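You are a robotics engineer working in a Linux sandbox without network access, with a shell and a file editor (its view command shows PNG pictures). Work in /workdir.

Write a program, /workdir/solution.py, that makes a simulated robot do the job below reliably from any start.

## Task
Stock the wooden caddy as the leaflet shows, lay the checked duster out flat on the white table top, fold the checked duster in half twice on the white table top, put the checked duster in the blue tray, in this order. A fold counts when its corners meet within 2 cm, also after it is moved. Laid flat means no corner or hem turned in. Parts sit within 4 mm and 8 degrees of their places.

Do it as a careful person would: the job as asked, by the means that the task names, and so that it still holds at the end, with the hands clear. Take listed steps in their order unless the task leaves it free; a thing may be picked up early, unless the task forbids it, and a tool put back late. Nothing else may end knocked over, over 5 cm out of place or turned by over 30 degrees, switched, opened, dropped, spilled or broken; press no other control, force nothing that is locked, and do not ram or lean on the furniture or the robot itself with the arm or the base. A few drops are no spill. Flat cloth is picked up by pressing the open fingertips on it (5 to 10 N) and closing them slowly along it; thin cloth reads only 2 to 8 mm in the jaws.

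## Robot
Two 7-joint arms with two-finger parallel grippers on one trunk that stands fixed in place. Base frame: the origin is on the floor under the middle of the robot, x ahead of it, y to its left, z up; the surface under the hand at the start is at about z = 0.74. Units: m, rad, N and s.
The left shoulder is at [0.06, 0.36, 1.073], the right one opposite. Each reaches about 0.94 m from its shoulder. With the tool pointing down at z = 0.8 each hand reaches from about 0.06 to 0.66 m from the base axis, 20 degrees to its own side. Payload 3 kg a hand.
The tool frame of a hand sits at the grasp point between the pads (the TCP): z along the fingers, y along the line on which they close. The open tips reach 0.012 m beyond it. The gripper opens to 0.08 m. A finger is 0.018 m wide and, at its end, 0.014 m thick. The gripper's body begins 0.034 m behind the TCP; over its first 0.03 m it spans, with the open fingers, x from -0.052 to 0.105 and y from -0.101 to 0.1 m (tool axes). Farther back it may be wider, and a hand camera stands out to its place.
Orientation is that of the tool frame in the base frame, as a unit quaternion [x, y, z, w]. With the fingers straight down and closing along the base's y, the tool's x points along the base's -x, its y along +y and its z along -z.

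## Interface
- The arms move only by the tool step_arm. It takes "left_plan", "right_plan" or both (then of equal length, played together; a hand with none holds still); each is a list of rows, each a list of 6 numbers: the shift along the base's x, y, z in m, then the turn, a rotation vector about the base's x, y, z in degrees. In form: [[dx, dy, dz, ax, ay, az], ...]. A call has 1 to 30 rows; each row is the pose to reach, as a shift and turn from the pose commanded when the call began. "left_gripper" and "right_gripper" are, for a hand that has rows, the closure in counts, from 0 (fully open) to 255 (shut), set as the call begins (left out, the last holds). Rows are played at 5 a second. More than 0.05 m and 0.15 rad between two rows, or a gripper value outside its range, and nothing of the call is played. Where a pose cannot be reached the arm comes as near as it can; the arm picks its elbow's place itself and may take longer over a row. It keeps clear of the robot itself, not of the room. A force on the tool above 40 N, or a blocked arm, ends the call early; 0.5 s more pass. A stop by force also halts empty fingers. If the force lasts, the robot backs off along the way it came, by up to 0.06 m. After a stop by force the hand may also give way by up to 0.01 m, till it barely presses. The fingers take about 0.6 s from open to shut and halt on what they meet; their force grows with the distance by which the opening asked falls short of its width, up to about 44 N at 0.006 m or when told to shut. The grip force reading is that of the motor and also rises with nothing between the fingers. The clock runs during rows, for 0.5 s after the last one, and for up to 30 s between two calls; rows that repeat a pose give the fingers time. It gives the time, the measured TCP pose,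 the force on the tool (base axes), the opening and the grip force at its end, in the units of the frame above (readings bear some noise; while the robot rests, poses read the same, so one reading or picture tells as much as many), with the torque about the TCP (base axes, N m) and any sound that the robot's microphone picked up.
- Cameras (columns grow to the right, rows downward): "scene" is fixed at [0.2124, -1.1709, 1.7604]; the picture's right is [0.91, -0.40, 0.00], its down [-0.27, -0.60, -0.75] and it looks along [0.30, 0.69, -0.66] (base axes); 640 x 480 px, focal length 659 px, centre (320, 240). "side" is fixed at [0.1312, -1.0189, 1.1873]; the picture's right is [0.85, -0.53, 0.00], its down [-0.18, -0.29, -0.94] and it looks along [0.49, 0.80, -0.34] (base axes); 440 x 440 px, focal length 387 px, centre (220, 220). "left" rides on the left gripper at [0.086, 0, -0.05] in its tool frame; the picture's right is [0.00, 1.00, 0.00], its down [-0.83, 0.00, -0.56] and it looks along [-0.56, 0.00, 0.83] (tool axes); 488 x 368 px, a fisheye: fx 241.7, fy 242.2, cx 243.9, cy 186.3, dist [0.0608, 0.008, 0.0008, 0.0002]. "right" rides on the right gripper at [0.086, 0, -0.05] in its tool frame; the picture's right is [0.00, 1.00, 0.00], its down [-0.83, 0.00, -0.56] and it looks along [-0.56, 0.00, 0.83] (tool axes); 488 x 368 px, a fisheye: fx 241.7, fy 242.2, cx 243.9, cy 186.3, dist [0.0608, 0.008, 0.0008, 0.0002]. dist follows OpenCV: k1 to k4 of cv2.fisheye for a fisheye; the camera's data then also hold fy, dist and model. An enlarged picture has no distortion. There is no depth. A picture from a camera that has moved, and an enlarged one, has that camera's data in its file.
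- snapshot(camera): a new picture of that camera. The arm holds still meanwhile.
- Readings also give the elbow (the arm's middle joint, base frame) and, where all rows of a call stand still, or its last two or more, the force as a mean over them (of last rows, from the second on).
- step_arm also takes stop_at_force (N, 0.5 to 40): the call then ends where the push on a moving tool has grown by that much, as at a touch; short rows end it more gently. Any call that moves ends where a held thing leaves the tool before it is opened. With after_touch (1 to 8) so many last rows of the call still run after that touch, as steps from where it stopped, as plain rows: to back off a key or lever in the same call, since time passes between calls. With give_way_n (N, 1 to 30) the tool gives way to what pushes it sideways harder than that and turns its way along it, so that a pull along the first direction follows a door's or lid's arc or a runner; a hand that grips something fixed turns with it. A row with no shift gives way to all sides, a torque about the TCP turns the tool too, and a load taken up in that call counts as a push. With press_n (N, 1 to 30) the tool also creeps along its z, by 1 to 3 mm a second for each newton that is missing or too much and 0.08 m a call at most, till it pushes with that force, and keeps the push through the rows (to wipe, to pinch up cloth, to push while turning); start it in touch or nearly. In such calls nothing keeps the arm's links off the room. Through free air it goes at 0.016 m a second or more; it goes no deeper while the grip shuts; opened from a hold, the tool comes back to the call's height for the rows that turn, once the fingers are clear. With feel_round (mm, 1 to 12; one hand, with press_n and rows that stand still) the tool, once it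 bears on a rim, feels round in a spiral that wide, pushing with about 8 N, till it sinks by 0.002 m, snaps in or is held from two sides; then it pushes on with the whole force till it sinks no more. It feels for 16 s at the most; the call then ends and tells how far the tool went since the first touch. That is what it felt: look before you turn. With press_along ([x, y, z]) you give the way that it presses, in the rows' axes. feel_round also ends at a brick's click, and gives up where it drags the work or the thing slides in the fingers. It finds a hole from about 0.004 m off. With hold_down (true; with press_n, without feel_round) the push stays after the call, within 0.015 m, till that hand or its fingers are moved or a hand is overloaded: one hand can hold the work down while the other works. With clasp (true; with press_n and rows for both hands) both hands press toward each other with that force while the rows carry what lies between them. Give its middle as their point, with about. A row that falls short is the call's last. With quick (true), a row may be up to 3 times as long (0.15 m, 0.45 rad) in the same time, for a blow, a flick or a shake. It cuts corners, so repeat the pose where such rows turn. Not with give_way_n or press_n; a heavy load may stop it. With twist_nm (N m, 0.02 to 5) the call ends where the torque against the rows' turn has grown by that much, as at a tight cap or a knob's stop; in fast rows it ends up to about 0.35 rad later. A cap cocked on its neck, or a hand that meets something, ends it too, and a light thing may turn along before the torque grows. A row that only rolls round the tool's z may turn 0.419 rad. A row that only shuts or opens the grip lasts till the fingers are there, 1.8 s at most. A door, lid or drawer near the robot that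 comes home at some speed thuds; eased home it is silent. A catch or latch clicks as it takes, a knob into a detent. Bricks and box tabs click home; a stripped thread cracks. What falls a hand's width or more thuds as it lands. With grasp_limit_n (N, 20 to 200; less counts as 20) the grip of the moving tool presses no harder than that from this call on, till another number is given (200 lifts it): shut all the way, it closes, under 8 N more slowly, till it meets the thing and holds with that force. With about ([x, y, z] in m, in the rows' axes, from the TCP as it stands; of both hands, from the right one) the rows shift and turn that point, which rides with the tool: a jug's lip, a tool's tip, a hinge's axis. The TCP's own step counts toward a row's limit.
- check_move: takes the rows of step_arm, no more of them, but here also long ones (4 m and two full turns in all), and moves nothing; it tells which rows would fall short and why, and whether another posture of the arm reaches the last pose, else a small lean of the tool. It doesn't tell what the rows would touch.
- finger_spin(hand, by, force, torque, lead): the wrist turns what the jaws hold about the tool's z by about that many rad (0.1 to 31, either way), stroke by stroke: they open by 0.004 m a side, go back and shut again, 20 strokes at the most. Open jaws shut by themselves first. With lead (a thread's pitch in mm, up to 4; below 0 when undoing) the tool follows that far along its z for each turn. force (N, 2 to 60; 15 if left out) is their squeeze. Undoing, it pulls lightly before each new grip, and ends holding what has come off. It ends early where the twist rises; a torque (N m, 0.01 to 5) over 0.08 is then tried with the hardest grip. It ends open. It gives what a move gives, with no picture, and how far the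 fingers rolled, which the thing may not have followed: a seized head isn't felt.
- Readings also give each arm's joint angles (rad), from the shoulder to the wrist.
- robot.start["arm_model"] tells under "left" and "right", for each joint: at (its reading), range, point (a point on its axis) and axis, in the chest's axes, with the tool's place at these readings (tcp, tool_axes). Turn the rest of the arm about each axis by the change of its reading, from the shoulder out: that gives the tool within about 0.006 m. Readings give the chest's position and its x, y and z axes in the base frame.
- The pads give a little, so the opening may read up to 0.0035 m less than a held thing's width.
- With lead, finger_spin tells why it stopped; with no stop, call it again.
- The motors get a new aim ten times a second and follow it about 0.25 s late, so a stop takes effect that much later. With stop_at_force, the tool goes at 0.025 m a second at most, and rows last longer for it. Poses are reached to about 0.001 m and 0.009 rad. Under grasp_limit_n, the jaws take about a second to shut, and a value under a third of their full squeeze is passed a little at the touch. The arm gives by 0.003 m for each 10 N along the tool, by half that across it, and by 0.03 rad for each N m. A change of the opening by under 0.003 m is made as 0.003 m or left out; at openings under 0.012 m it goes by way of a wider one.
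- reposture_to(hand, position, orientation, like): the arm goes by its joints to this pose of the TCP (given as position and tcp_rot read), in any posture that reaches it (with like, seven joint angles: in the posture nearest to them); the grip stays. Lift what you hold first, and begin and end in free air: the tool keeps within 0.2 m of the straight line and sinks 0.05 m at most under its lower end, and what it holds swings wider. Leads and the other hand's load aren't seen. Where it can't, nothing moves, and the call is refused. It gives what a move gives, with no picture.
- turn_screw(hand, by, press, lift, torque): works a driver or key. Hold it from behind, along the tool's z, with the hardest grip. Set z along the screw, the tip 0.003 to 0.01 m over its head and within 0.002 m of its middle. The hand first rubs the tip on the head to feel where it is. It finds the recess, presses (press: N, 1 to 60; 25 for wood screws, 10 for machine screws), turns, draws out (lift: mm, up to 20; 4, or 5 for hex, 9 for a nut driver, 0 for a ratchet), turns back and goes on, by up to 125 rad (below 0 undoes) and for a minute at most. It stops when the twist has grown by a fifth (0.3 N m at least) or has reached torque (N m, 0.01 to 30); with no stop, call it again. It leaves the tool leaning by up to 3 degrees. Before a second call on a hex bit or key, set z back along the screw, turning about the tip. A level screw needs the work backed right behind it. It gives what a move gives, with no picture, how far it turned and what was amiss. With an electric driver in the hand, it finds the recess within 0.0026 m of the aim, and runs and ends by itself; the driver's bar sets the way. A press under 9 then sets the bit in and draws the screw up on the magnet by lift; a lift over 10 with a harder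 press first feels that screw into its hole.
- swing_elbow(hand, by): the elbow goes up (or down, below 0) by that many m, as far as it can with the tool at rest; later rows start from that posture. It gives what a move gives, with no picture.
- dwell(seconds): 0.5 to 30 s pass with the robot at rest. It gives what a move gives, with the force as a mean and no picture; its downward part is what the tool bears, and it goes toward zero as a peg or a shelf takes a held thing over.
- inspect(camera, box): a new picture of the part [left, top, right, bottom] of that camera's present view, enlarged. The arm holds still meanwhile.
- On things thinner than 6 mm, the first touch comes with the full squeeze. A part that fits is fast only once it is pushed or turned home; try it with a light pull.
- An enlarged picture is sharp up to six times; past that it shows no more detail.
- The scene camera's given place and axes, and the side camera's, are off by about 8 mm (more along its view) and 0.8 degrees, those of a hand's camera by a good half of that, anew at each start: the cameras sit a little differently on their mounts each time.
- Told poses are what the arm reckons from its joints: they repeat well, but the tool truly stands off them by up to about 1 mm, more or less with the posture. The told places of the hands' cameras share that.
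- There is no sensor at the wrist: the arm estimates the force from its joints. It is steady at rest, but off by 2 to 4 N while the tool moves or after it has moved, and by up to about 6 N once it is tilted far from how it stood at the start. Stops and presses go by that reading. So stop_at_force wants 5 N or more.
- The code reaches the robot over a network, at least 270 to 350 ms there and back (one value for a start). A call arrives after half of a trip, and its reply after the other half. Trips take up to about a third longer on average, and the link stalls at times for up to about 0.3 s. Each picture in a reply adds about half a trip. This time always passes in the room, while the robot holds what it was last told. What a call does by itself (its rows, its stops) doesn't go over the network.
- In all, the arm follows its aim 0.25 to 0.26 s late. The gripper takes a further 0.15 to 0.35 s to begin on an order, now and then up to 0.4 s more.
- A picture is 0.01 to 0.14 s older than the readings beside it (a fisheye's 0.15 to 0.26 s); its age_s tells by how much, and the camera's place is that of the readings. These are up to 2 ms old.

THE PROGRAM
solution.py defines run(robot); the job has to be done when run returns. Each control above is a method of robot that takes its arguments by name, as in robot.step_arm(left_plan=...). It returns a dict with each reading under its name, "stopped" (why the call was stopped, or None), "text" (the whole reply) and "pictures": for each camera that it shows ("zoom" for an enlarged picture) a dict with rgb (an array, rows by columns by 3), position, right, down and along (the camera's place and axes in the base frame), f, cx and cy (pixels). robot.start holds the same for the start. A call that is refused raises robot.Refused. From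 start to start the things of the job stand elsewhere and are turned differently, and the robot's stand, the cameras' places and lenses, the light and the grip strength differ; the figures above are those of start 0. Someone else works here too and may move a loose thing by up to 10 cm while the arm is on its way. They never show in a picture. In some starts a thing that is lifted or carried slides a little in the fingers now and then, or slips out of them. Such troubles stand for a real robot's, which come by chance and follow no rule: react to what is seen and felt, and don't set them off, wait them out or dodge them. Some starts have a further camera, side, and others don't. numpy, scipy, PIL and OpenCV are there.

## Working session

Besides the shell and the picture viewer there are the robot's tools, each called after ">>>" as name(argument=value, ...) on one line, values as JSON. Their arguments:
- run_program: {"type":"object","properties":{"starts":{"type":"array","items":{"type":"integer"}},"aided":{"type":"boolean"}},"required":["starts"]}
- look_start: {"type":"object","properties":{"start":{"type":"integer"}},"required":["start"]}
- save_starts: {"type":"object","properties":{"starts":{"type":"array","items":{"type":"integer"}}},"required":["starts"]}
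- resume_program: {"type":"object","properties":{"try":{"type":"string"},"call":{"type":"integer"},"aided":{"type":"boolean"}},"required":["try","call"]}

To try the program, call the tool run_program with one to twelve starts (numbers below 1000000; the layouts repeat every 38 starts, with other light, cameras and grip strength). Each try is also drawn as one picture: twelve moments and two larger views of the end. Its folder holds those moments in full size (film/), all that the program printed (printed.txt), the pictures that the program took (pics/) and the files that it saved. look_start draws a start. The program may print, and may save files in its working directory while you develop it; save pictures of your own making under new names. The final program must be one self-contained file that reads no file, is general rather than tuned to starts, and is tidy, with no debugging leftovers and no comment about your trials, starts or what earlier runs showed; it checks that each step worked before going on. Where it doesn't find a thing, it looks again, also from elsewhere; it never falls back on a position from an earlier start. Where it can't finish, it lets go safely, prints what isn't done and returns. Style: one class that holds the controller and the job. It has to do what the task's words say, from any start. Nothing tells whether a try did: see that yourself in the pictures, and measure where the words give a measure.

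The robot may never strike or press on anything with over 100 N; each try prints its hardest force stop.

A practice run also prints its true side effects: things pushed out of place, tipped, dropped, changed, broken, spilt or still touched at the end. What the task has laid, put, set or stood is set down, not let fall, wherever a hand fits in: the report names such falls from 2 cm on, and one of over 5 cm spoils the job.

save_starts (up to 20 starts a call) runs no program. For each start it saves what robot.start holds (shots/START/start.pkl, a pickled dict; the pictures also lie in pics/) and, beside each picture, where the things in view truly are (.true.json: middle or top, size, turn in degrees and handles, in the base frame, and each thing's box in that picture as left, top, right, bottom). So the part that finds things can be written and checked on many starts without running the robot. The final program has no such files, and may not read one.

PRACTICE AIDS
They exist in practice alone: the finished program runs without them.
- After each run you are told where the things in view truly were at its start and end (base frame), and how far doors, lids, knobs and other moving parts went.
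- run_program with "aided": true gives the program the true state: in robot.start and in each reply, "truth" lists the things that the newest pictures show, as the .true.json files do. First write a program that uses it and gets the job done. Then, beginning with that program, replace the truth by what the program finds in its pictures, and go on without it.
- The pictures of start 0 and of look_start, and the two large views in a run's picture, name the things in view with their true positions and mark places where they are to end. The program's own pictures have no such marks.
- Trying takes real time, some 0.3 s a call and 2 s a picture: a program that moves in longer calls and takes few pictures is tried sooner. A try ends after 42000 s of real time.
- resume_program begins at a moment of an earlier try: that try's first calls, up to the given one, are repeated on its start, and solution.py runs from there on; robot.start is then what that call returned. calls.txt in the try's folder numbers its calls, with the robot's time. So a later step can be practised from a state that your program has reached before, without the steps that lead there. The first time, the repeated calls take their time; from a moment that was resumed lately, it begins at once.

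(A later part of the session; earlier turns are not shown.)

```bash
cd /workdir && cat src/c_control.py
```

```text
class Job:
    """The controller of the two arms, and the job that it does.

    A step that cannot go on raises RuntimeError; its caller tries again or gives up.
    """

    def __init__(self, robot):
        self.robot = robot
        self.readings = dict(robot.start)
        self.arms = {hand: self.arm_model(hand) for hand in HANDS}
        self.aim = {hand: self.pose(hand) for hand in HANDS}
        self.mount = {hand: np.eye(4) for hand in HANDS}
        self.rest, self.gains, self.saved = {}, {}, {}
        self.table = self.tray = self.leaflet = self.caddy = self.duster = self.duster_view = None
        self.loose, self.seated, self.heap, self.blocked = [], [], [], []
        self.folded = False
        self.dice = np.random.default_rng(0)
        self.load = {hand: np.empty((0, 4)) for hand in HANDS}

    # ------------------------------------------------------------ readings and moves

    def pose(self, hand):
        """The measured pose of a hand."""
        return rigid(Rotation.from_quat(self.readings[hand + "_tcp_rot"]).as_matrix(),
                     self.readings[hand + "_position"])

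    def joints(self, hand):
        """The measured joint angles of an arm."""
        return np.array(self.readings[hand + "_joint angles"], float)

    def opening(self, hand):
        """The measured gap between a hand's pads."""
        return float(self.readings[hand + "_gripper_width"])

    def order(self, control, **arguments):
        """Call one of the robot's controls and keep its readings."""
        try:
            reply = getattr(self.robot, control)(**arguments)
        except self.robot.Refused as refusal:
            raise RuntimeError(f"{control} was refused: {refusal}") from refusal
        self.readings.update(reply)
        return reply

    def move(self, paths, step=0.04, settle=0, opening=None, exact=True, **options):
        """Take hands along straight lines through their waypoints, in step.

        Returns whether a touch ended the move. Without options that ask for
        touch, a stop raises RuntimeError, and so does a missed goal of an exact move.
        """
        rows = subdivide({hand: np.array([[self.aim[hand], *path, *path[-1:] * settle]])
                          for hand, path in paths.items()}, step, 0.14)
        for first in range(1, next(iter(rows.values())).shape[1], 30):
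            arguments = dict(options)
            for hand in paths:
                poses, start = rows[hand][0, first:first + 30], self.aim[hand]
                arguments[hand + "_plan"] = np.hstack([poses[:, :3, 3] - start[:3, 3],
                                                       np.degrees(turn_between(start, poses))]).tolist()
                if opening is not None:
                    arguments[hand + "_gripper"] = int(round(255 * (1 - opening / FULL_OPEN)))
            reply = self.order("step_arm", **arguments)
            short = "out of reach" in reply["text"]
            for hand in paths:
                strayed = reply["stopped"] or short or "press_n" in options
                self.aim[hand] = self.pose(hand) if strayed else rows[hand][0, first:first + 30][-1]
            if (short and exact) or (reply["stopped"] and not {"stop_at_force", "press_n"} & set(options)):
                raise RuntimeError(reply["stopped"] or "a pose was out of reach")
            if reply["stopped"]:
                return True
        return False

    def set_jaws(self, hands, opening, **options):
        """Open or shut the jaws of hands that stay where they are. Returns whether a touch cut that short."""
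        return self.move({hand: [self.aim[hand]] for hand in hands}, opening=opening, **options)

    def route(self, hand, postures, goal):
        """The room on, and the stations of, an arm's best way to the joint angles goal from the arms' postures."""
        start, other = postures[hand], postures[OTHER[hand]]
        if np.abs(goal - start).max() < 0.02:
            return 1.0, []
        ends = np.array([start, goal])
        routes = [[]]
        for rise in (0.07, 0.16):
            raised = np.array([shifted(pose, rise) for pose in self.flange(hand, ends)])
            above = self.solve(hand, ends, raised, 8)[0]
            routes += [[above[0]], [above[1]], [above[0], above[1]]]
        if hand in self.rest:
            routes += [[self.rest[hand]], [above[0], self.rest[hand], above[1]]]
        rooms = [self.route_room(hand, [start, *route, goal], other) for route in routes]
        chosen = next(route for route, room in zip(routes, rooms) if room >= min(0.025, max(rooms) - 0.002))
        return max(rooms) - min(0.002, self.route_room(hand, [start, start], other) - 0.002), [*chosen, goal]

    def stations(self, orders):
        """The way through free air by the first roomy one of orders, all lists of (hand, joint angles), or None."""
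        best, most = None, 0.0
        for order in orders:
            postures, stations, least = {hand: self.joints(hand) for hand in HANDS}, [], 1.0
            for hand, goal in order:
                room, route = self.route(hand, postures, goal)
                postures[hand], least = goal, min(least, room)
                stations += [(hand, posture) for posture in route]
            if least >= most:
                best, most = stations, least + 0.003
            if most > 0.02:
                break
        return best

    def travel(self, *orders):
        """Take the arms through free air by one of orders. Where they are hemmed in, they draw back first."""
        for _ in range(3):
            stations = self.stations(orders)
            if stations is not None:
                try:
                    for hand, posture in stations:
                        self.reposture(hand, posture)
                    return
                except RuntimeError as trouble:
                    if not isinstance(trouble.__cause__, self.robot.Refused):
                        raise
            self.draw_back()
        raise RuntimeError("the arms have no free way")

    def draw_back(self):
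        """Raise the hands over the things on the table and take them a little toward where they wait."""
        paths = {}
        for hand, posture in self.rest.items():
            way, up = (self.flange(hand, posture[None])[0] - self.aim[hand])[:2, 3], max(CARRY_Z - self.aim[hand][2, 3], 0)
            paths[hand] = [shifted(self.aim[hand], up), shifted(self.aim[hand], up + 0.02, min(length(way), 0.08) * unit(way))]
        if paths:
            self.move(paths)

    def reposture(self, hand, posture):
        """Turn an arm's joints evenly to a posture, in two legs if the tool would swing wide."""
        joints = np.linspace(self.joints(hand), posture, 13)
        poses = self.flange(hand, joints)
        tips = poses[:, :3, 3]
        if (min(tips[[0, -1], 2]) - tips[:, 2].min() > 0.035
                or length(tips - np.linspace(tips[0], tips[-1], 13)).max() > 0.15):
            self.reposture(hand, joints[6])
        reply = self.order("reposture_to", hand=hand, position=tips[-1].tolist(), like=posture.tolist(),
                           orientation=Rotation.from_matrix(poses[-1, :3, :3]).as_quat().tolist())
        self.aim[hand] = self.pose(hand) if reply["stopped"] else poses[-1]
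        if reply["stopped"]:
            raise RuntimeError(reply["stopped"])

    def park(self, hand):
        """Draw an arm back to its own side, clear of the work."""
        if hand not in self.rest:
            shoulder, side = self.arms[hand]["points"][0, :2], SIDE[hand]
            choices = [(abs(swing - 0.6) + 4 * reach,
                        [tool_pose(at_height(shoulder + reach * heading(side * swing), TABLE_Z + 0.3), side * swing)])
                       for swing in np.arange(-0.6, 0.9, 0.15) for reach in (0.33, 0.39)]
            found = self.plan({hand: choices}, margin=0.04)
            if found is None:
                raise RuntimeError(f"the {hand} arm has no place to wait")
            self.rest[hand] = found[hand]["posture"]
        self.travel([(hand, self.rest[hand])])

    # ------------------------------------------------------------ arm model and planning

    def arm_model(self, hand):
        """The joints of an arm in the base frame, and balls that fill its links."""
        told = self.robot.start["arm_model"][hand]
        chest = rigid(np.transpose(self.robot.start["chest axes"]), self.robot.start["chest position"])
        points, axes = transform(chest, told["point"]), unit(np.array(told["axis"]) @ chest[:3, :3].T)
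        tool = chest @ rigid(Rotation.from_matrix(np.transpose(told["tool_axes"])).as_matrix(), told["tcp"])
        upper = unit(points[2] - points[1])
        fore = axes[4] * np.sign(axes[4] @ (points[4] - points[3]))
        inward, fingers = -SIDE[hand] * axes[5], tool[:3, 2]
        hub = tool[:3, 3] + fingers * ((points[5] - tool[:3, 3]) @ fingers)
        balls = [(2, points[1] + along * upper, 0.06) for along in (0.12, 0.22)]
        balls += [(3, points[3] + across * axes[3], 0.057) for across in (-0.06, 0.0, 0.06)]
        balls += [(4, points[4] - back * fore + across * inward, radius) for back, across, radius in (
            (0.29, 0.0, 0.06), (0.22, 0.0, 0.06), (0.17, 0.045, 0.05), (0.12, 0.075, 0.038),
            (0.07, 0.085, 0.038), (0.0, 0.08, 0.052), (0.0, 0.04, 0.05), (0.0, -0.005, 0.05))]
        balls += [(5, hub + along * fingers, 0.047) for along in (-0.035, 0.0, 0.04, 0.075)]
        low, high = np.transpose(told["range"])
        return {"zero": np.array(told["at"]), "low": low + 0.04, "high": high - 0.04, "points": points, "axes": axes,
                "tool": tool, "links": np.array([ball[0] for ball in balls]),
                "balls": np.array([[*ball[1], ball[2]] for ball in balls])}

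    @staticmethod
    def gripper_balls(opening):
        """Balls (x, y, z, radius in the tool frame) that fill the gripper; the fingers come first."""
        fingers = [(0.0, side * (opening / 2 + out), z, radius)
                   for out, z, radius in ((0.007, 0.004, 0.0085), (0.008, -0.008, 0.009),
                                          (0.013, -0.02, 0.01), (0.016, -0.032, 0.012)) for side in (-1, 1)]
        body = [(0.0, y, -0.057, 0.023) for y in np.linspace(-0.081, 0.081, 9)]
        body += [(0.0, y, -0.09, 0.026) for y in np.linspace(-0.078, 0.078, 5)]
        fittings = [(-0.034, 0.0, -0.064, 0.024), (0.089, 0.0, -0.067, 0.021), (0.056, 0.0, -0.087, 0.014),
                    (-0.048, 0.048, -0.135, 0.026), (-0.048, -0.048, -0.135, 0.026)]
        return np.array(fingers + body + fittings)

    def link_frames(self, hand, joints):
        """How each link has moved from the model's posture, for rows of joint angles."""
        arm = self.arms[hand]
        turns = (joints - arm["zero"])[..., None] * arm["axes"]
        frames = np.zeros((len(joints), 7, 4, 4))
        frames[..., :3, :3] = Rotation.from_rotvec(turns.reshape(-1, 3)).as_matrix().reshape(-1, 7, 3, 3)
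        frames[..., :3, 3] = arm["points"] - np.einsum("nkij,kj->nki", frames[..., :3, :3], arm["points"])
        frames[..., 3, 3] = 1
        for k in range(1, 7):
            frames[:, k] = frames[:, k - 1] @ frames[:, k]
        return frames

    def flange(self, hand, joints):
        """The tool poses for rows of joint angles."""
        return self.link_frames(hand, joints)[:, 6] @ self.arms[hand]["tool"]

    def body(self, hand, joints, opening, laden=False):
        """Centres (per row of joint angles) and radii of the balls of gripper, arm and, if laden, what it holds."""
        arm, gripper = self.arms[hand], self.gripper_balls(opening)
        gripper = np.vstack([gripper, self.load[hand]]) if laden else gripper
        centres = np.vstack([transform(arm["tool"], gripper[:, :3]), arm["balls"][:, :3]])
        frames = self.link_frames(hand, joints)[:, np.r_[np.full(len(gripper), 6), arm["links"]], :3]
        return (np.einsum("nkij,kj->nki", frames[..., :3], centres) + frames[..., 3],
                np.r_[gripper[:, 3], arm["balls"][:, 3]])

    def solve(self, hand, joints, goals, rounds):
        """Move rows of joint angles by the least change toward poses; also tells which get there."""
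        arm = self.arms[hand]
        for remaining in range(rounds, -1, -1):
            frames = self.link_frames(hand, joints)
            tools = frames[:, 6] @ arm["tool"]
            error = np.hstack([goals[:, :3, 3] - tools[:, :3, 3], 0.3 * turn_between(tools, goals)])
            if remaining == 0 or np.abs(error).max() < 1e-5:
                break
            axes = np.einsum("nkij,kj->nki", frames[..., :3, :3], arm["axes"])
            points = np.einsum("nkij,kj->nki", frames[..., :3, :3], arm["points"]) + frames[..., :3, 3]
            rates = np.concatenate([np.cross(axes, tools[:, None, :3, 3] - points), 0.3 * axes], 2)
            normal = rates.transpose(0, 2, 1) @ rates + 1e-4 * np.eye(6)
            change = (rates @ np.linalg.solve(normal, error[..., None]))[..., 0]
            change /= np.maximum(np.abs(change).max(1, keepdims=True) / 0.5, 1)
            joints = np.clip(joints + change, arm["low"], arm["high"])
        wrist = frames[:, 4, :3, :3] @ arm["points"][4] + frames[:, 4, :3, 3]
        return joints, (length(error) < 0.001) & (length(wrist - arm["points"][0]) < 0.711)

    def obstacles(self, without=None):
        """All that the arms must keep off but the table top; without is a part to leave out."""
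        found = [block([*to_base(self.table, way * (TABLE_HALF + WALL_GAP + 2)), self.table[2]], (2, 2), 3.0)
                 for way in np.eye(2)]
        if self.leaflet is None:
            found.append(block([*to_base(self.table, [0.22, 0]), self.table[2]], (0.12, TABLE_HALF[1]),
                               TABLE_Z + LEAFLET_HEIGHT))
        for share in np.linspace(0, 1, 8, endpoint=False) if self.leaflet is not None else ():
            front = share * LEAFLET_SETBACK
            found.append(block([*to_base(self.leaflet, [(front + LEAFLET_DEPTH) / 2, 0]), self.leaflet[2]],
                               ((LEAFLET_DEPTH - front) / 2, LEAFLET_HALF_WIDTH),
                               TABLE_Z + (share + 0.125) * LEAFLET_HEIGHT))
        for way in np.vstack([np.eye(2), -np.eye(2)]) if self.tray is not None else ():
            found.append(block([*to_base(self.tray, way * (TRAY_HALF - 0.002)), self.tray[2]],
                               np.where(way, 0.002, TRAY_HALF), TABLE_Z + TRAY_HEIGHT))
        return found + self.caddy_obstacles(without)

    def room(self, centres, radii, obstacles):
        """How far rows of balls keep from obstacles, from the robot's stand and, the fingers apart, from the table."""
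        tops = gap([block(self.table, TABLE_HALF, TABLE_Z), block((0, 0, 0), STAND_HALF, TABLE_Z + 0.01)], centres) - radii
        columns = [block([*arm["points"][0, :2], 0], (0, 0), arm["points"][0, 2] - 0.1, COLUMN_RADIUS)
                   for arm in self.arms.values()]
        return np.minimum((gap([*obstacles, *columns], centres) - radii).min(-1), tops[..., 8:].min(-1))

    @staticmethod
    def room_between(first, second):
        """How far two arms, each given as centres and radii, keep apart beyond what the robot demands."""
        distance = length(first[0][..., :, None, :] - second[0][..., None, :, :])
        return (distance - first[1][:, None] - second[1]).min((-1, -2)) - 0.025

    def route_room(self, hand, postures, other):
        """The least room on an arm's way by the joints through postures, the other arm being in a posture."""
        joints = np.vstack([np.linspace(start, end, 24) for start, end in zip(postures, postures[1:])])
        centres, radii = body = self.body(hand, joints, self.opening(hand), laden=True)
        return min(self.room(*body, self.obstacles()).min(), (centres[..., 2] - radii).min() - TABLE_Z,
                   self.room_between(body, self.body(OTHER[hand], other[None], FULL_OPEN)).min())

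    def trace(self, hand, paths, elbows):
        """The joint angles along finely cut paths, and which of the paths the arm can follow."""
        side, first = SIDE[hand], paths[:, 0]
        toward = bearing(first[:, :2, 3] - 0.2 * first[:, :2, 2] - self.arms[hand]["points"][0, :2])
        roll = side * (bearing(first[:, :2, 1] - leftward(first[:, :2, 0])) - np.pi / 2 - toward)
        middle = (self.arms[hand]["low"][6] + self.arms[hand]["high"][6]) / 2
        joints = np.tile([0.0, 0.4, 0.0, 1.9, 0.0, 0.9, 0.0], (len(paths), 1))
        joints[:, 0], joints[:, 2] = -side * toward - 0.8 * elbows, elbows
        joints[:, 6] = middle + wrap(roll - middle)
        joints, able = self.solve(hand, joints, first, 14)
        course = np.repeat(joints[:, None], paths.shape[1], 1)
        for k in range(1, paths.shape[1]):
            live = np.flatnonzero(able)
            if len(live):
                course[live, k], able[live] = self.solve(hand, course[live, k - 1], paths[live, k], 3)
        return course, able

    def plan(self, choices, opening=FULL_OPEN, margin=0.01, obstacles=None):
        """The cheapest of each hand's (cost, waypoints) choices that the arms can follow together.

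        Gives, per hand, the choice's index, path, cost and starting posture, or None.
        """
        obstacles = self.obstacles() if obstacles is None else obstacles
        fine = subdivide({hand: np.array([path for _, path in options]) for hand, options in choices.items()},
                         0.06, 0.35)
        ranked = {}
        for hand, options in choices.items():
            index, elbows = np.tile(np.arange(len(options)), 3), np.repeat([0.0, -0.7, 0.7], len(options))
            course, able = self.trace(hand, fine[hand][index], elbows)
            if not able.any():
                return None
            course, index, elbows = course[able], index[able], elbows[able]
            centres, radii = self.body(hand, course.reshape(-1, 7), opening)
            centres = centres.reshape(*course.shape[:2], -1, 3)
            room = self.room(centres, radii, obstacles).min(1)
            cost = (np.array([options[i][0] for i in index]) + 0.2 * np.abs(elbows)
                    + 40 * np.maximum(margin + 0.012 - room, 0) + 0.02 * length(course[:, 0] - self.joints(hand)))
            ranked[hand] = [{"index": index[i], "path": options[index[i]][1], "cost": cost[i],
                             "posture": course[i, 0], "body": (centres[i], radii)}
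                            for i in np.argsort(cost) if room[i] >= margin][:40]
        for picks in sorted(itertools.product(*ranked.values()), key=lambda ps: sum(p["cost"] for p in ps)):
            bodies = [pick["body"] for pick in picks]
            idle = OTHER[next(iter(choices))]
            if len(picks) == 1:
                bodies.append(self.body(idle, self.rest.get(idle, self.joints(idle))[None], FULL_OPEN))
            if self.room_between(*[(c[:1], r) for c, r in bodies]).min() > 0.005 \
                    and self.room_between(*bodies).min() > 0.005:
                return dict(zip(choices, picks))
        return None

    @staticmethod
    def cost_of(plan):
        """What a plan costs in all."""
        return sum(way["cost"] for way in plan.values())

    def cheapest(self, plans):
        """The cheapest of plans, of which some may be None."""
        best = min(filter(None, plans), key=self.cost_of, default=None)
        if best is None:
            raise RuntimeError("no hand can get there")
        return best

    def take_up(self, plan):
        """Bring the arms to the start of a plan; an arm that has no part in it waits aside."""
        for hand in HANDS:
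            if hand not in plan:
                self.park(hand)
        orders = list(itertools.permutations([(hand, way["posture"]) for hand, way in plan.items()]))
        self.travel(*orders, *([(order[-1][0], self.rest[order[-1][0]]), *order] for order in orders))
```

```bash
cd /workdir && cat src/h_cloth.py
```

```text
    # ------------------------------------------------------------ handling cloth

    def free_room(self, points, overhang=0.0):
        """How far points lie from the things on the table and from its edge, which they may pass by overhang."""
        raster = level_grid(self.table, 0.85, 0.005, TABLE_Z)[..., :2]
        things = [block(self.tray, TRAY_HALF, TABLE_Z), *self.obstacles()]
        room = np.min([(TABLE_HALF + overhang - np.abs(to_local(self.table, raster))).min(-1),
                       *(side_gap(thing, raster) for thing in things)], 0)
        cells = np.moveaxis((points - raster[0, 0]) / 0.005, -1, 0)[::-1]
        return ndimage.map_coordinates(room, cells, order=1, cval=-1)

    def work_spot(self, left=0.0, clear=0.42):
        """The middle of the room for the duster: before the robot or to the left of that, but clear of the caddy."""
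        along = min(to_local(self.table, [0.55, left])[1], to_local(self.table, self.caddy)[1] - clear)
        return to_base(self.table, [-0.18, along])

    def reaching(self, hand, position, yaw, lean):
        """A tool pose that leans toward yaw by lean, tilted outward or inward as far as the arm needs."""
        shoulder = self.arms[hand]["points"][0]
        for tilt in np.arange(0.0, 0.9, 0.06) * np.sign(length(position[:2] - shoulder[:2]) - 0.45):
            pose = tool_pose(position, yaw, lean * heading(yaw) + tilt * unit(position[:2] - shoulder[:2]))
            hub, fingers = transform(pose, [0, 0, -0.207]) - shoulder, pose[:3, 2]
            if 0.23 < length(hub - 0.088 * unit(hub - fingers * (hub @ fingers))) < 0.695:
                break
        return pose

    def plan_pinches(self, tracks, opening, leaning=np.inf, pressed=(0,)):
        """Plan for hands to come down on the first place of their tracks, follow them and rise from the last.

        A track's rows are x, y, yaw and z; the jaws close across the yaw. A hand may lean in the first rows.
        In the pressed rows its fingertips are level, and its arm is stretched far enough to press gently.
        """
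        choices = {}
        for hand, track in tracks.items():
            if (length(track[list(pressed), :2] - self.arms[hand]["points"][0, :2]) < PRESS_REACH).any():
                return None
            choices[hand] = []
            for flip, lean in grid([0.0, np.pi], [0.0, 0.2, -0.2, 0.4, -0.4, 0.6]):
                path = [self.reaching(hand, row[[0, 1, 3]], row[2] + flip, lean * (k < leaning)) for k, row in enumerate(track)]
                path = [shifted(pose, 0.035 * abs(pose[2, 1])) for pose in path]
                for k in pressed:
                    path[k] = tool_pose(track[k, [0, 1, 3]], track[k, 2] + flip, lean * heading(track[k, 2] + flip))
                choices[hand].append((2 * abs(lean) + 20 * abs(path[0][2, 1]),
                                      [shifted(path[0], HOVER), *path, shifted(path[-1], HOVER)]))
        return self.plan(choices, opening, 0.005)

    def follow(self, plan, first, last, step, **options):
        """Take the hands through a stretch of their planned paths."""
        return self.move({hand: way["path"][first:last] for hand, way in plan.items()}, step, **options)

    def nudge(self, shifts, step=0.01, **options):
        """Shift hands, each by its own level vector and, if a third number is given, upward."""
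        return self.move({hand: [shifted(self.aim[hand], sum(shift[2:]), shift)] for hand, shift in shifts.items()},
                         step, **options)

    def bear_down(self, hands, press, opening=None, shifts=None):
        """Press the fingertips on the cloth, and work the jaws along it or slide them by shifts. The push stays."""
        push = {"press_n": press, "press_along": [0, 0, -1]}
        self.nudge(dict.fromkeys(hands, (0, 0)), settle=4, **push)
        if shifts is not None:
            self.nudge(shifts, **push)
        elif self.set_jaws(hands, opening, grasp_limit_n=200, **push):
            self.set_jaws(hands, opening)
        self.note_action()

    def ease_off(self, hands, press):
        """Take the push off the fingertips."""
        self.nudge(dict.fromkeys(hands, (0, 0, 0.005 + GIVE * press)), 0.02, settle=2)
        self.aim.update({hand: self.pose(hand) for hand in hands})

    def come_down(self, plan, opening):
        """Bring the open fingers down to the first place of a plan."""
        self.take_up(plan)
        self.move({hand: [way["path"][0], *(shifted(way["path"][1], up) for up in (0.014, 0.005, 0.0))]
                   for hand, way in plan.items()}, 0.025, opening=opening)

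    def pinch(self, plan, opening, press):
        """Pinch up cloth where a plan comes down."""
        self.come_down(plan, opening)
        self.bear_down(plan, press, 0.0)
        self.ease_off(plan, press)
        self.check_hold(plan)

    def check_hold(self, hands):
        """Make sure that hands have cloth in their jaws."""
        if min(map(self.opening, hands)) < THINNEST:
            raise RuntimeError("it is not in the fingers")

    def unpinch(self, hands, opening, press):
        """Spread a pinch out again on what lies under it, and rise."""
        self.bear_down(hands, press, opening)
        self.ease_off(hands, press)
        self.withdraw(hands)

    def withdraw(self, hands):
        """Raise hands off the cloth, and a little apart if they are two."""
        middle = np.mean([self.aim[hand][:2, 3] for hand in hands], 0)
        self.move({hand: [shifted(self.aim[hand], 0.7 * HOVER),
                          shifted(self.aim[hand], HOVER, 0.025 * unit(self.aim[hand][:2, 3] - middle))] for hand in hands}, 0.025, exact=False)

    def let_go(self, hands, opening):
        """Open the jaws and rise."""
        self.set_jaws(hands, opening)
        self.move({hand: [shifted(self.aim[hand], HOVER)] for hand in hands}, 0.025, exact=False)

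    def put_down(self):
        """After a mishap, bring what the hands still hold well over the table, lower it and let go."""
        hands = [hand for hand in HANDS if self.opening(hand) < 0.02 or self.aim[hand][2, 3] < CARRY_Z]
        if any(THINNEST < self.opening(hand) < 0.02 for hand in hands):
            spots = np.array([self.aim[hand][:3, 3] for hand in hands])
            inward = max(0.2 - TABLE_HALF[0] - to_local(self.table, spots)[:, 0].max(), 0) * heading(self.table[2])
            low = PINCH_Z + 0.03 if self.free_room(spots[:, :2] + inward, 0.2).min() > 0.1 else CARRY_Z
            sink = max(spots[:, 2].min() - low, -0.01)
            with suppress(RuntimeError):
                self.move({hand: [shifted(self.aim[hand], 0.01), *(shifted(self.aim[hand], up, inward) for up in (0.01, -sink))]
                           for hand in hands}, 0.025)
        for hand in hands:
            with suppress(RuntimeError):
                self.let_go([hand], TIP_SPAN)

    def lay_track(self, hold, end, hang, kind, heights):
        """Rows of x, y, yaw and z along which cloth is lifted at hold and drawn out flat to end.

        Either its tail is set on the table, or all of it is lowered before the table and drawn "in" over the edge.
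        heights tell how far it rises straight up, how high it is drawn along and how high that ends.
        """
        rise, low, last = heights
        if kind == "in":
            edge = to_local(self.table, end)[0] + TABLE_HALF[0]
            slope = [(edge + 0.05, hang + 0.015), (edge + 0.05, low + 0.02), (edge, low), (0.05, low)]
        else:
            slope = [(hang + DRAG, hang + 0.015), (0.6 * hang + 0.7 * DRAG, 0.7 * hang), (0.13, 0.11), (0.06, 0.05)]
        aloft = hold + (to_base(end, [-slope[0][0], 0.0, end[2]]) - hold) * [[0.0] * 3, [0.25, 0.25, 0.6], [0.6, 0.6, 1.0]]
        return np.array([*([*place, PINCH_Z + up + 0.015] for place, up in zip(aloft, (rise, (rise + 2 * hang) / 3, hang))),
                         *([*to_base(end, [-back, 0.0, end[2]]), PINCH_Z + up] for back, up in (*slope, (0.005, low), (0.0, last)))])

    def lay_ends(self, grip, hang, width, kind, goal):
        """The places to which a grip may draw cloth, and how ill each suits for room, reach and its goal.

        It is drawn "in" over the table's edge, "out" till its leading hem has passed the edge, or just "on" the table.
        """
        depth, spares, yaws = {"in": (hang + EDGE_GAP, np.arange(-0.03, 0.14, 0.01), [0]),
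                               "out": (-0.015, np.zeros(1), [180]),
                               "on": (0.04, np.arange(0.0, 0.5, 0.02), range(-180, 180, 10))}[kind]
        ends = self.on_table(depth + spares - TABLE_HALF[0], np.arange(-0.6, 0.6, 0.02), np.radians(yaws))
        cloth = grid(np.linspace(-hang - DRAG - 0.1 * (kind == "out"), 0.03, 8), np.linspace(-0.5, 0.5, 7) * width)
        room = self.free_room(to_base(ends[:, None], cloth), kind != "on").reshape(-1, 8, 7)
        costs = 2 * np.exp(-room[:, 1:].min((1, 2)) / 0.025) + 3 * length(to_base(ends, [-0.45 * hang, 0.0]) - goal)
        spares = to_local(self.table, ends)[:, 0] + TABLE_HALF[0] - depth
        costs += np.exp(-room.min((1, 2)) / 0.03) * (kind != "in") + np.maximum(5 * spares, -15 * spares) * (kind != "on")
        for (hand, pinch), (back, least, most) in itertools.product(grip.items(), (
                (0.0, 0.25, 0.815), (hang - INSET, PRESS_REACH + 0.03, 0.9), (hang + DRAG, 0.25, 0.9))):
            arm = to_base(ends, pinch[:2] - [back, 0]) - self.arms[hand]["points"][0, :2]
            costs += 30 * ((length(arm) - 0.7).clip(0) ** 2 + (least - length(arm)).clip(0) + (length(arm) > most))
            if len(grip) == 2:
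                askew = wrap(ends[:, 2] + bearing(pinch[:2]) - bearing(arm))
                costs += 100 * (0.12 + 0.2 * back - SIDE[hand] * 2 * length(pinch[:2]) * askew).clip(0) ** 2
        return ends, costs

    def plan_lay(self, grips, hang, width, opening, heights, goal=None):
        """Plan to lift cloth and draw it out flat where there is most room. Gives the cost, the plan and its end.

        grips are the (hold, grip, kinds) to choose from: the hold (x, y, yaw, z) faces the way the cloth is to be
        drawn, the grip gives each hand's pinch (x, y, yaw) in its frame, and kinds tells what each kind of lay costs.
        """
        options = []
        for hold, grip, kinds in grips:
            start = self.plan_pinches(tracks_of(grip, hold[None]), opening)
            for kind in kinds if start else ():
                ends, costs = self.lay_ends(grip, hang, width, kind, self.work_spot() if goal is None else goal)
                facing = bearing(grip["left"][:2]) - np.pi / 2 if len(grip) == 2 else -hold[2]
                turns = wrap(ends[:, 2] + facing) - wrap(hold[2] + facing)
                costs += kinds[kind] + 0.15 * np.abs(turns) + self.cost_of(start)
                for _ in range(6 if kind == "on" else 3):
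                    best = costs.argmin()
                    end = np.r_[ends[best, :2], hold[2] + turns[best]]
                    tracks = tracks_of(grip, np.vstack([hold, self.lay_track(hold[:3], end, hang, kind, heights)]))
                    options += [(costs[best], end, tracks, np.inf, kind), (costs[best] + 2, end, tracks, 3, kind)]
                    costs[length(ends[:, :2] - ends[best, :2]) + 0.15 * np.abs(turns - turns[best]) < 0.055] = np.inf
        for cost, end, tracks, leaning, kind in sorted(options, key=lambda option: option[0])[:20]:
            plan = cost < 25 and self.plan_pinches(tracks, opening, leaning)
            if plan:
                print("  lay", round(cost, 2), *tracks, end, kind, leaning, round(self.cost_of(plan), 1))
                return cost, plan, end
        raise RuntimeError("the hands cannot lay it out")
```

```bash
cd /workdir && cat src/j_fold.py src/k_run.py
```

```text
    # ------------------------------------------------------------ folding

    @staticmethod
    def ridge_grip(left, right):
        """The hold and the grip of two hands that pinch up one ridge at two spots."""
        ahead = unit(leftward(right - left))
        return (np.array([*(left + right) / 2, bearing(ahead), PINCH_Z + 0.007]),
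                {hand: np.array([0.0, SIDE[hand] * length(left - right) / 2, np.pi / 2]) for hand in HANDS})

    def plan_fold(self, corners, half, opening, insets, goal):
        """Plan to lift a sheet by the line that halves its first side, insets inside its near and its far edge."""
        near, far = sorted(corners.reshape(2, 2, 2).mean(1), key=heading(self.table[2]).dot)
        spots = [stripe_border(self.duster_view, edge + inset * way, way)
                 for edge, inset, way in zip((near, far), insets, unit([far - near, near - far]))]
        grips = [(*self.ridge_grip(*spots[::way]), {"in": 0.0}) for way in (1, -1)]
        return self.plan_lay(grips, 2 * half[1], 2 * half[0], opening, (2 * half[1], 0.012, 0.012), goal)[1:]

    def fold(self, corners, half, opening, insets, goal=None):
        """Lift a sheet by its middle line, and draw it up over the table's edge, folded.

        half gives the half sides that it is to have then. A pinch that has crumpled it or
        has not taken its very middle is made anew. Gives its corners, as they are seen.
        """
        for attempt in range(14):
            plan, end = self.plan_fold(corners, half, opening, insets, goal)
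            self.span = opening
            self.note_fold("start", plan)
            self.pinch(plan, opening, self.press)
            self.note_fold("pinch", plan)
            if self.holds_middle(plan, 2 * half[1] - opening / 2, attempt):
                break
            self.unpinch(plan, opening, self.press)
            corners = corners_of(self.see_duster(), half[::-1] * [2, 1])
        else:
            raise RuntimeError("the jaws would not take its middle")
        self.folded = True
        self.follow(plan, 2, 6, 0.02, settle=4)
        self.note_fold("hang", plan)
        self.check_hold(plan)
        self.follow(plan, 6, -1, 0.015)
        self.note_fold("lay", plan)
        self.duster = to_base(end, [-half[1], 0.0])
        self.set_jaws(plan, 0.024)
        for shift in ((0, 0, 0.006), 0.05 * heading(end[2])):
            self.nudge(dict.fromkeys(plan, shift), exact=False)
        self.withdraw(plan)
        self.note_fold("end", plan)
        return self.see_folded(half)

    def see_folded(self, half):
        """The corners of the folded duster. Its size must be what layers that meet give it."""
        corners = corners_of(self.see_duster(), half)
        excess = length(corners - np.roll(corners, -1, 0)) - np.tile(2 * half, 2)
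        print("  excess", excess * 1000)
        if np.abs(excess - 0.003).max() > 0.013:
            raise RuntimeError("its corners do not meet")
        return corners

    # ------------------------------------------------------------ the tray

    def plan_drag(self, goal):
        """Plan to take the tray by one of its walls and draw it to a place."""
        start, self.tray = self.tray, None
        rows = np.array([[*place, TABLE_Z + TRAY_HEIGHT - 0.008]
                         for place in (start, (*goal[:2], start[2] + wrap(2 * (goal[2] - start[2])) / 2))])
        plans = [self.plan_pinches(tracks_of({hand: np.array([*heading(way) * (TRAY_HALF - 0.002), way + np.pi / 2])},
                                             rows), 0.04, pressed=())
                 for hand in HANDS for way in np.arange(0, 4, 1 + within(start, TRAY_HALF, self.duster)) * np.pi / 2]
        self.tray = start
        return self.cheapest(plans)

    def see_tray(self):
        """Find the tray anew, from close by or, failing that, over the whole table."""
        view = self.look_at(self.tray, 0.36, slant=0.15)
        if not (view is not None and self.find_tray([view]) or self.find_tray(self.survey())):
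            raise RuntimeError("the tray was not found")

    def drag_tray(self, goal):
        """Draw the tray over the table to a place, and see that it stands there."""
        for _ in range(4):
            if length(self.tray[:2] - goal[:2]) < 0.015 and abs(wrap(2 * (self.tray[2] - goal[2]))) < 0.2:
                return
            plan = self.plan_drag(goal)
            self.take_up(plan)
            self.move({hand: [way["path"][0], shifted(way["path"][1], 0.03)] for hand, way in plan.items()}, opening=0.04)
            if not self.follow(plan, 1, 2, 0.005, stop_at_force=8):
                self.set_jaws(plan, 0.0, grasp_limit_n=200)
                self.follow(plan, 2, 3, 0.02)
                self.tray = goal
            self.let_go(plan, 0.04)
            self.see_tray()
        raise RuntimeError("the tray would not go to its place")

    def plan_stow(self, corners, tray):
        """Plan to pinch the folded duster behind its last fold and draw it in over the near rim of a tray."""
        right, left = max((corners[:2], corners[2:]), key=lambda side: side.sum(0) @ heading(self.table[2]))
        yaw = bearing(leftward(right - left))
        edge = to_base([*left, yaw], [0.0, to_local([*left, yaw], corners.mean(0))[1], yaw])
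        hold, grip = self.ridge_grip(*to_base(edge, [[-0.05, way * (DUSTER_HALF[0] / 2 - 0.022)] for way in (1, -1)]))
        yaw += wrap(2 * (tray[2] - yaw)) / 2
        wall = to_base([*tray[:2], yaw], [-TRAY_HALF[0], 0.0, yaw])
        rows = [[*to_base(place, [ahead, 0.0, place[2]]), PINCH_Z + up] for place, ahead, up in (
            (hold, 0.0, 0.007), (hold, -0.018, 0.05), (hold, -0.03, 0.116), (wall, -0.04, 0.116), (wall, -0.04, 0.071),
            (wall, 0.0, 0.066), (wall, 0.04, 0.04), (wall, 0.09, 0.03), (wall, 0.19, 0.028), (wall, 0.172, 0.011))]
        now, self.tray = self.tray, tray
        plan = self.plan_pinches(tracks_of(grip, np.array(rows)), FULL_OPEN, pressed=(0, -1))
        self.tray = now
        return plan

    def stow(self, corners, home):
        """Put the folded duster in the tray: at its home if both hands get there, else beside the duster."""
        along = to_local(self.table, corners)[:, 1].min() - TRAY_HALF[1]
        for place in [home, *self.on_table([-0.19, -0.15, -0.23], along - np.array([0.025, 0.05]), [0.0, -0.2, 0.2, -0.4])]:
            if side_gap(block(place, TRAY_HALF, 0), along_sides(corners)).min() > 0.02 and self.plan_stow(corners, place):
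                break
        else:
            raise RuntimeError("the hands cannot reach into the tray")
        self.drag_tray(place)
        plan = self.cheapest([self.plan_stow(self.see_folded(DUSTER_HALF / 2), self.tray)])
        self.pinch(plan, FULL_OPEN, 12)
        self.follow(plan, 2, 6, 0.02, settle=2)
        self.check_hold(plan)
        self.follow(plan, 6, -2, 0.015)
        self.follow(plan, -2, -1, 0.008)
        self.duster = self.tray[:2]
        self.unpinch(plan, FULL_OPEN, 12)
        if not within(self.tray, TRAY_HALF + 0.005, self.see_folded(DUSTER_HALF / 2)).all():
            raise RuntimeError("it does not lie in the tray")

    # ------------------------------------------------------------ the job

    def stock_caddy(self):
        """Seat all the parts, in the leaflet's order."""
        self.get_bearings()
        for step in STOCK:
            try:
                self.stock_part(step)
            except RuntimeError as trouble:
                raise RuntimeError(f"the {step.colour} {step.shape.name}: {trouble}") from trouble

    def put_duster_away(self, home):
        """Lay the duster flat, fold it twice and stow it. After a mishap it is laid flat anew."""
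        for _ in range(6):
            corners = self.lay_flat()
            print("STAGE flat")
            try:
                corners = self.fold(corners, DUSTER_HALF[::-1] / [1, 2], FOLD_SPAN, (0.02, 0.02))
                corners = self.fold(corners, DUSTER_HALF / 2, FULL_OPEN, (0.015, 0.034), self.work_spot(0.12, 0.15))
                self.stow(corners, home)
                print("STAGE stowed", spread(TC(self)) if self.truth else 0)
                return
            except RuntimeError as trouble:
                print(f"Trouble with the duster: {trouble}")
                self.put_down()
        raise RuntimeError("it would not stay folded")

    def tidy_duster(self):
        """Draw the tray aside to make room, put the duster away in it and draw it back."""
        self.duster, self.heap = self.duster if self.heap else self.work_spot(), []
        self.see_tray()
        home = self.home = self.tray
        self.drag_tray(self.on_table([-0.15], [-0.54], [0.0])[0])
        try:
            self.put_duster_away(home)
        finally:
            self.drag_tray(home)
        self.see_folded(DUSTER_HALF / 2)
        print("STAGE home", spread(TC(self)) if self.truth else 0)
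```

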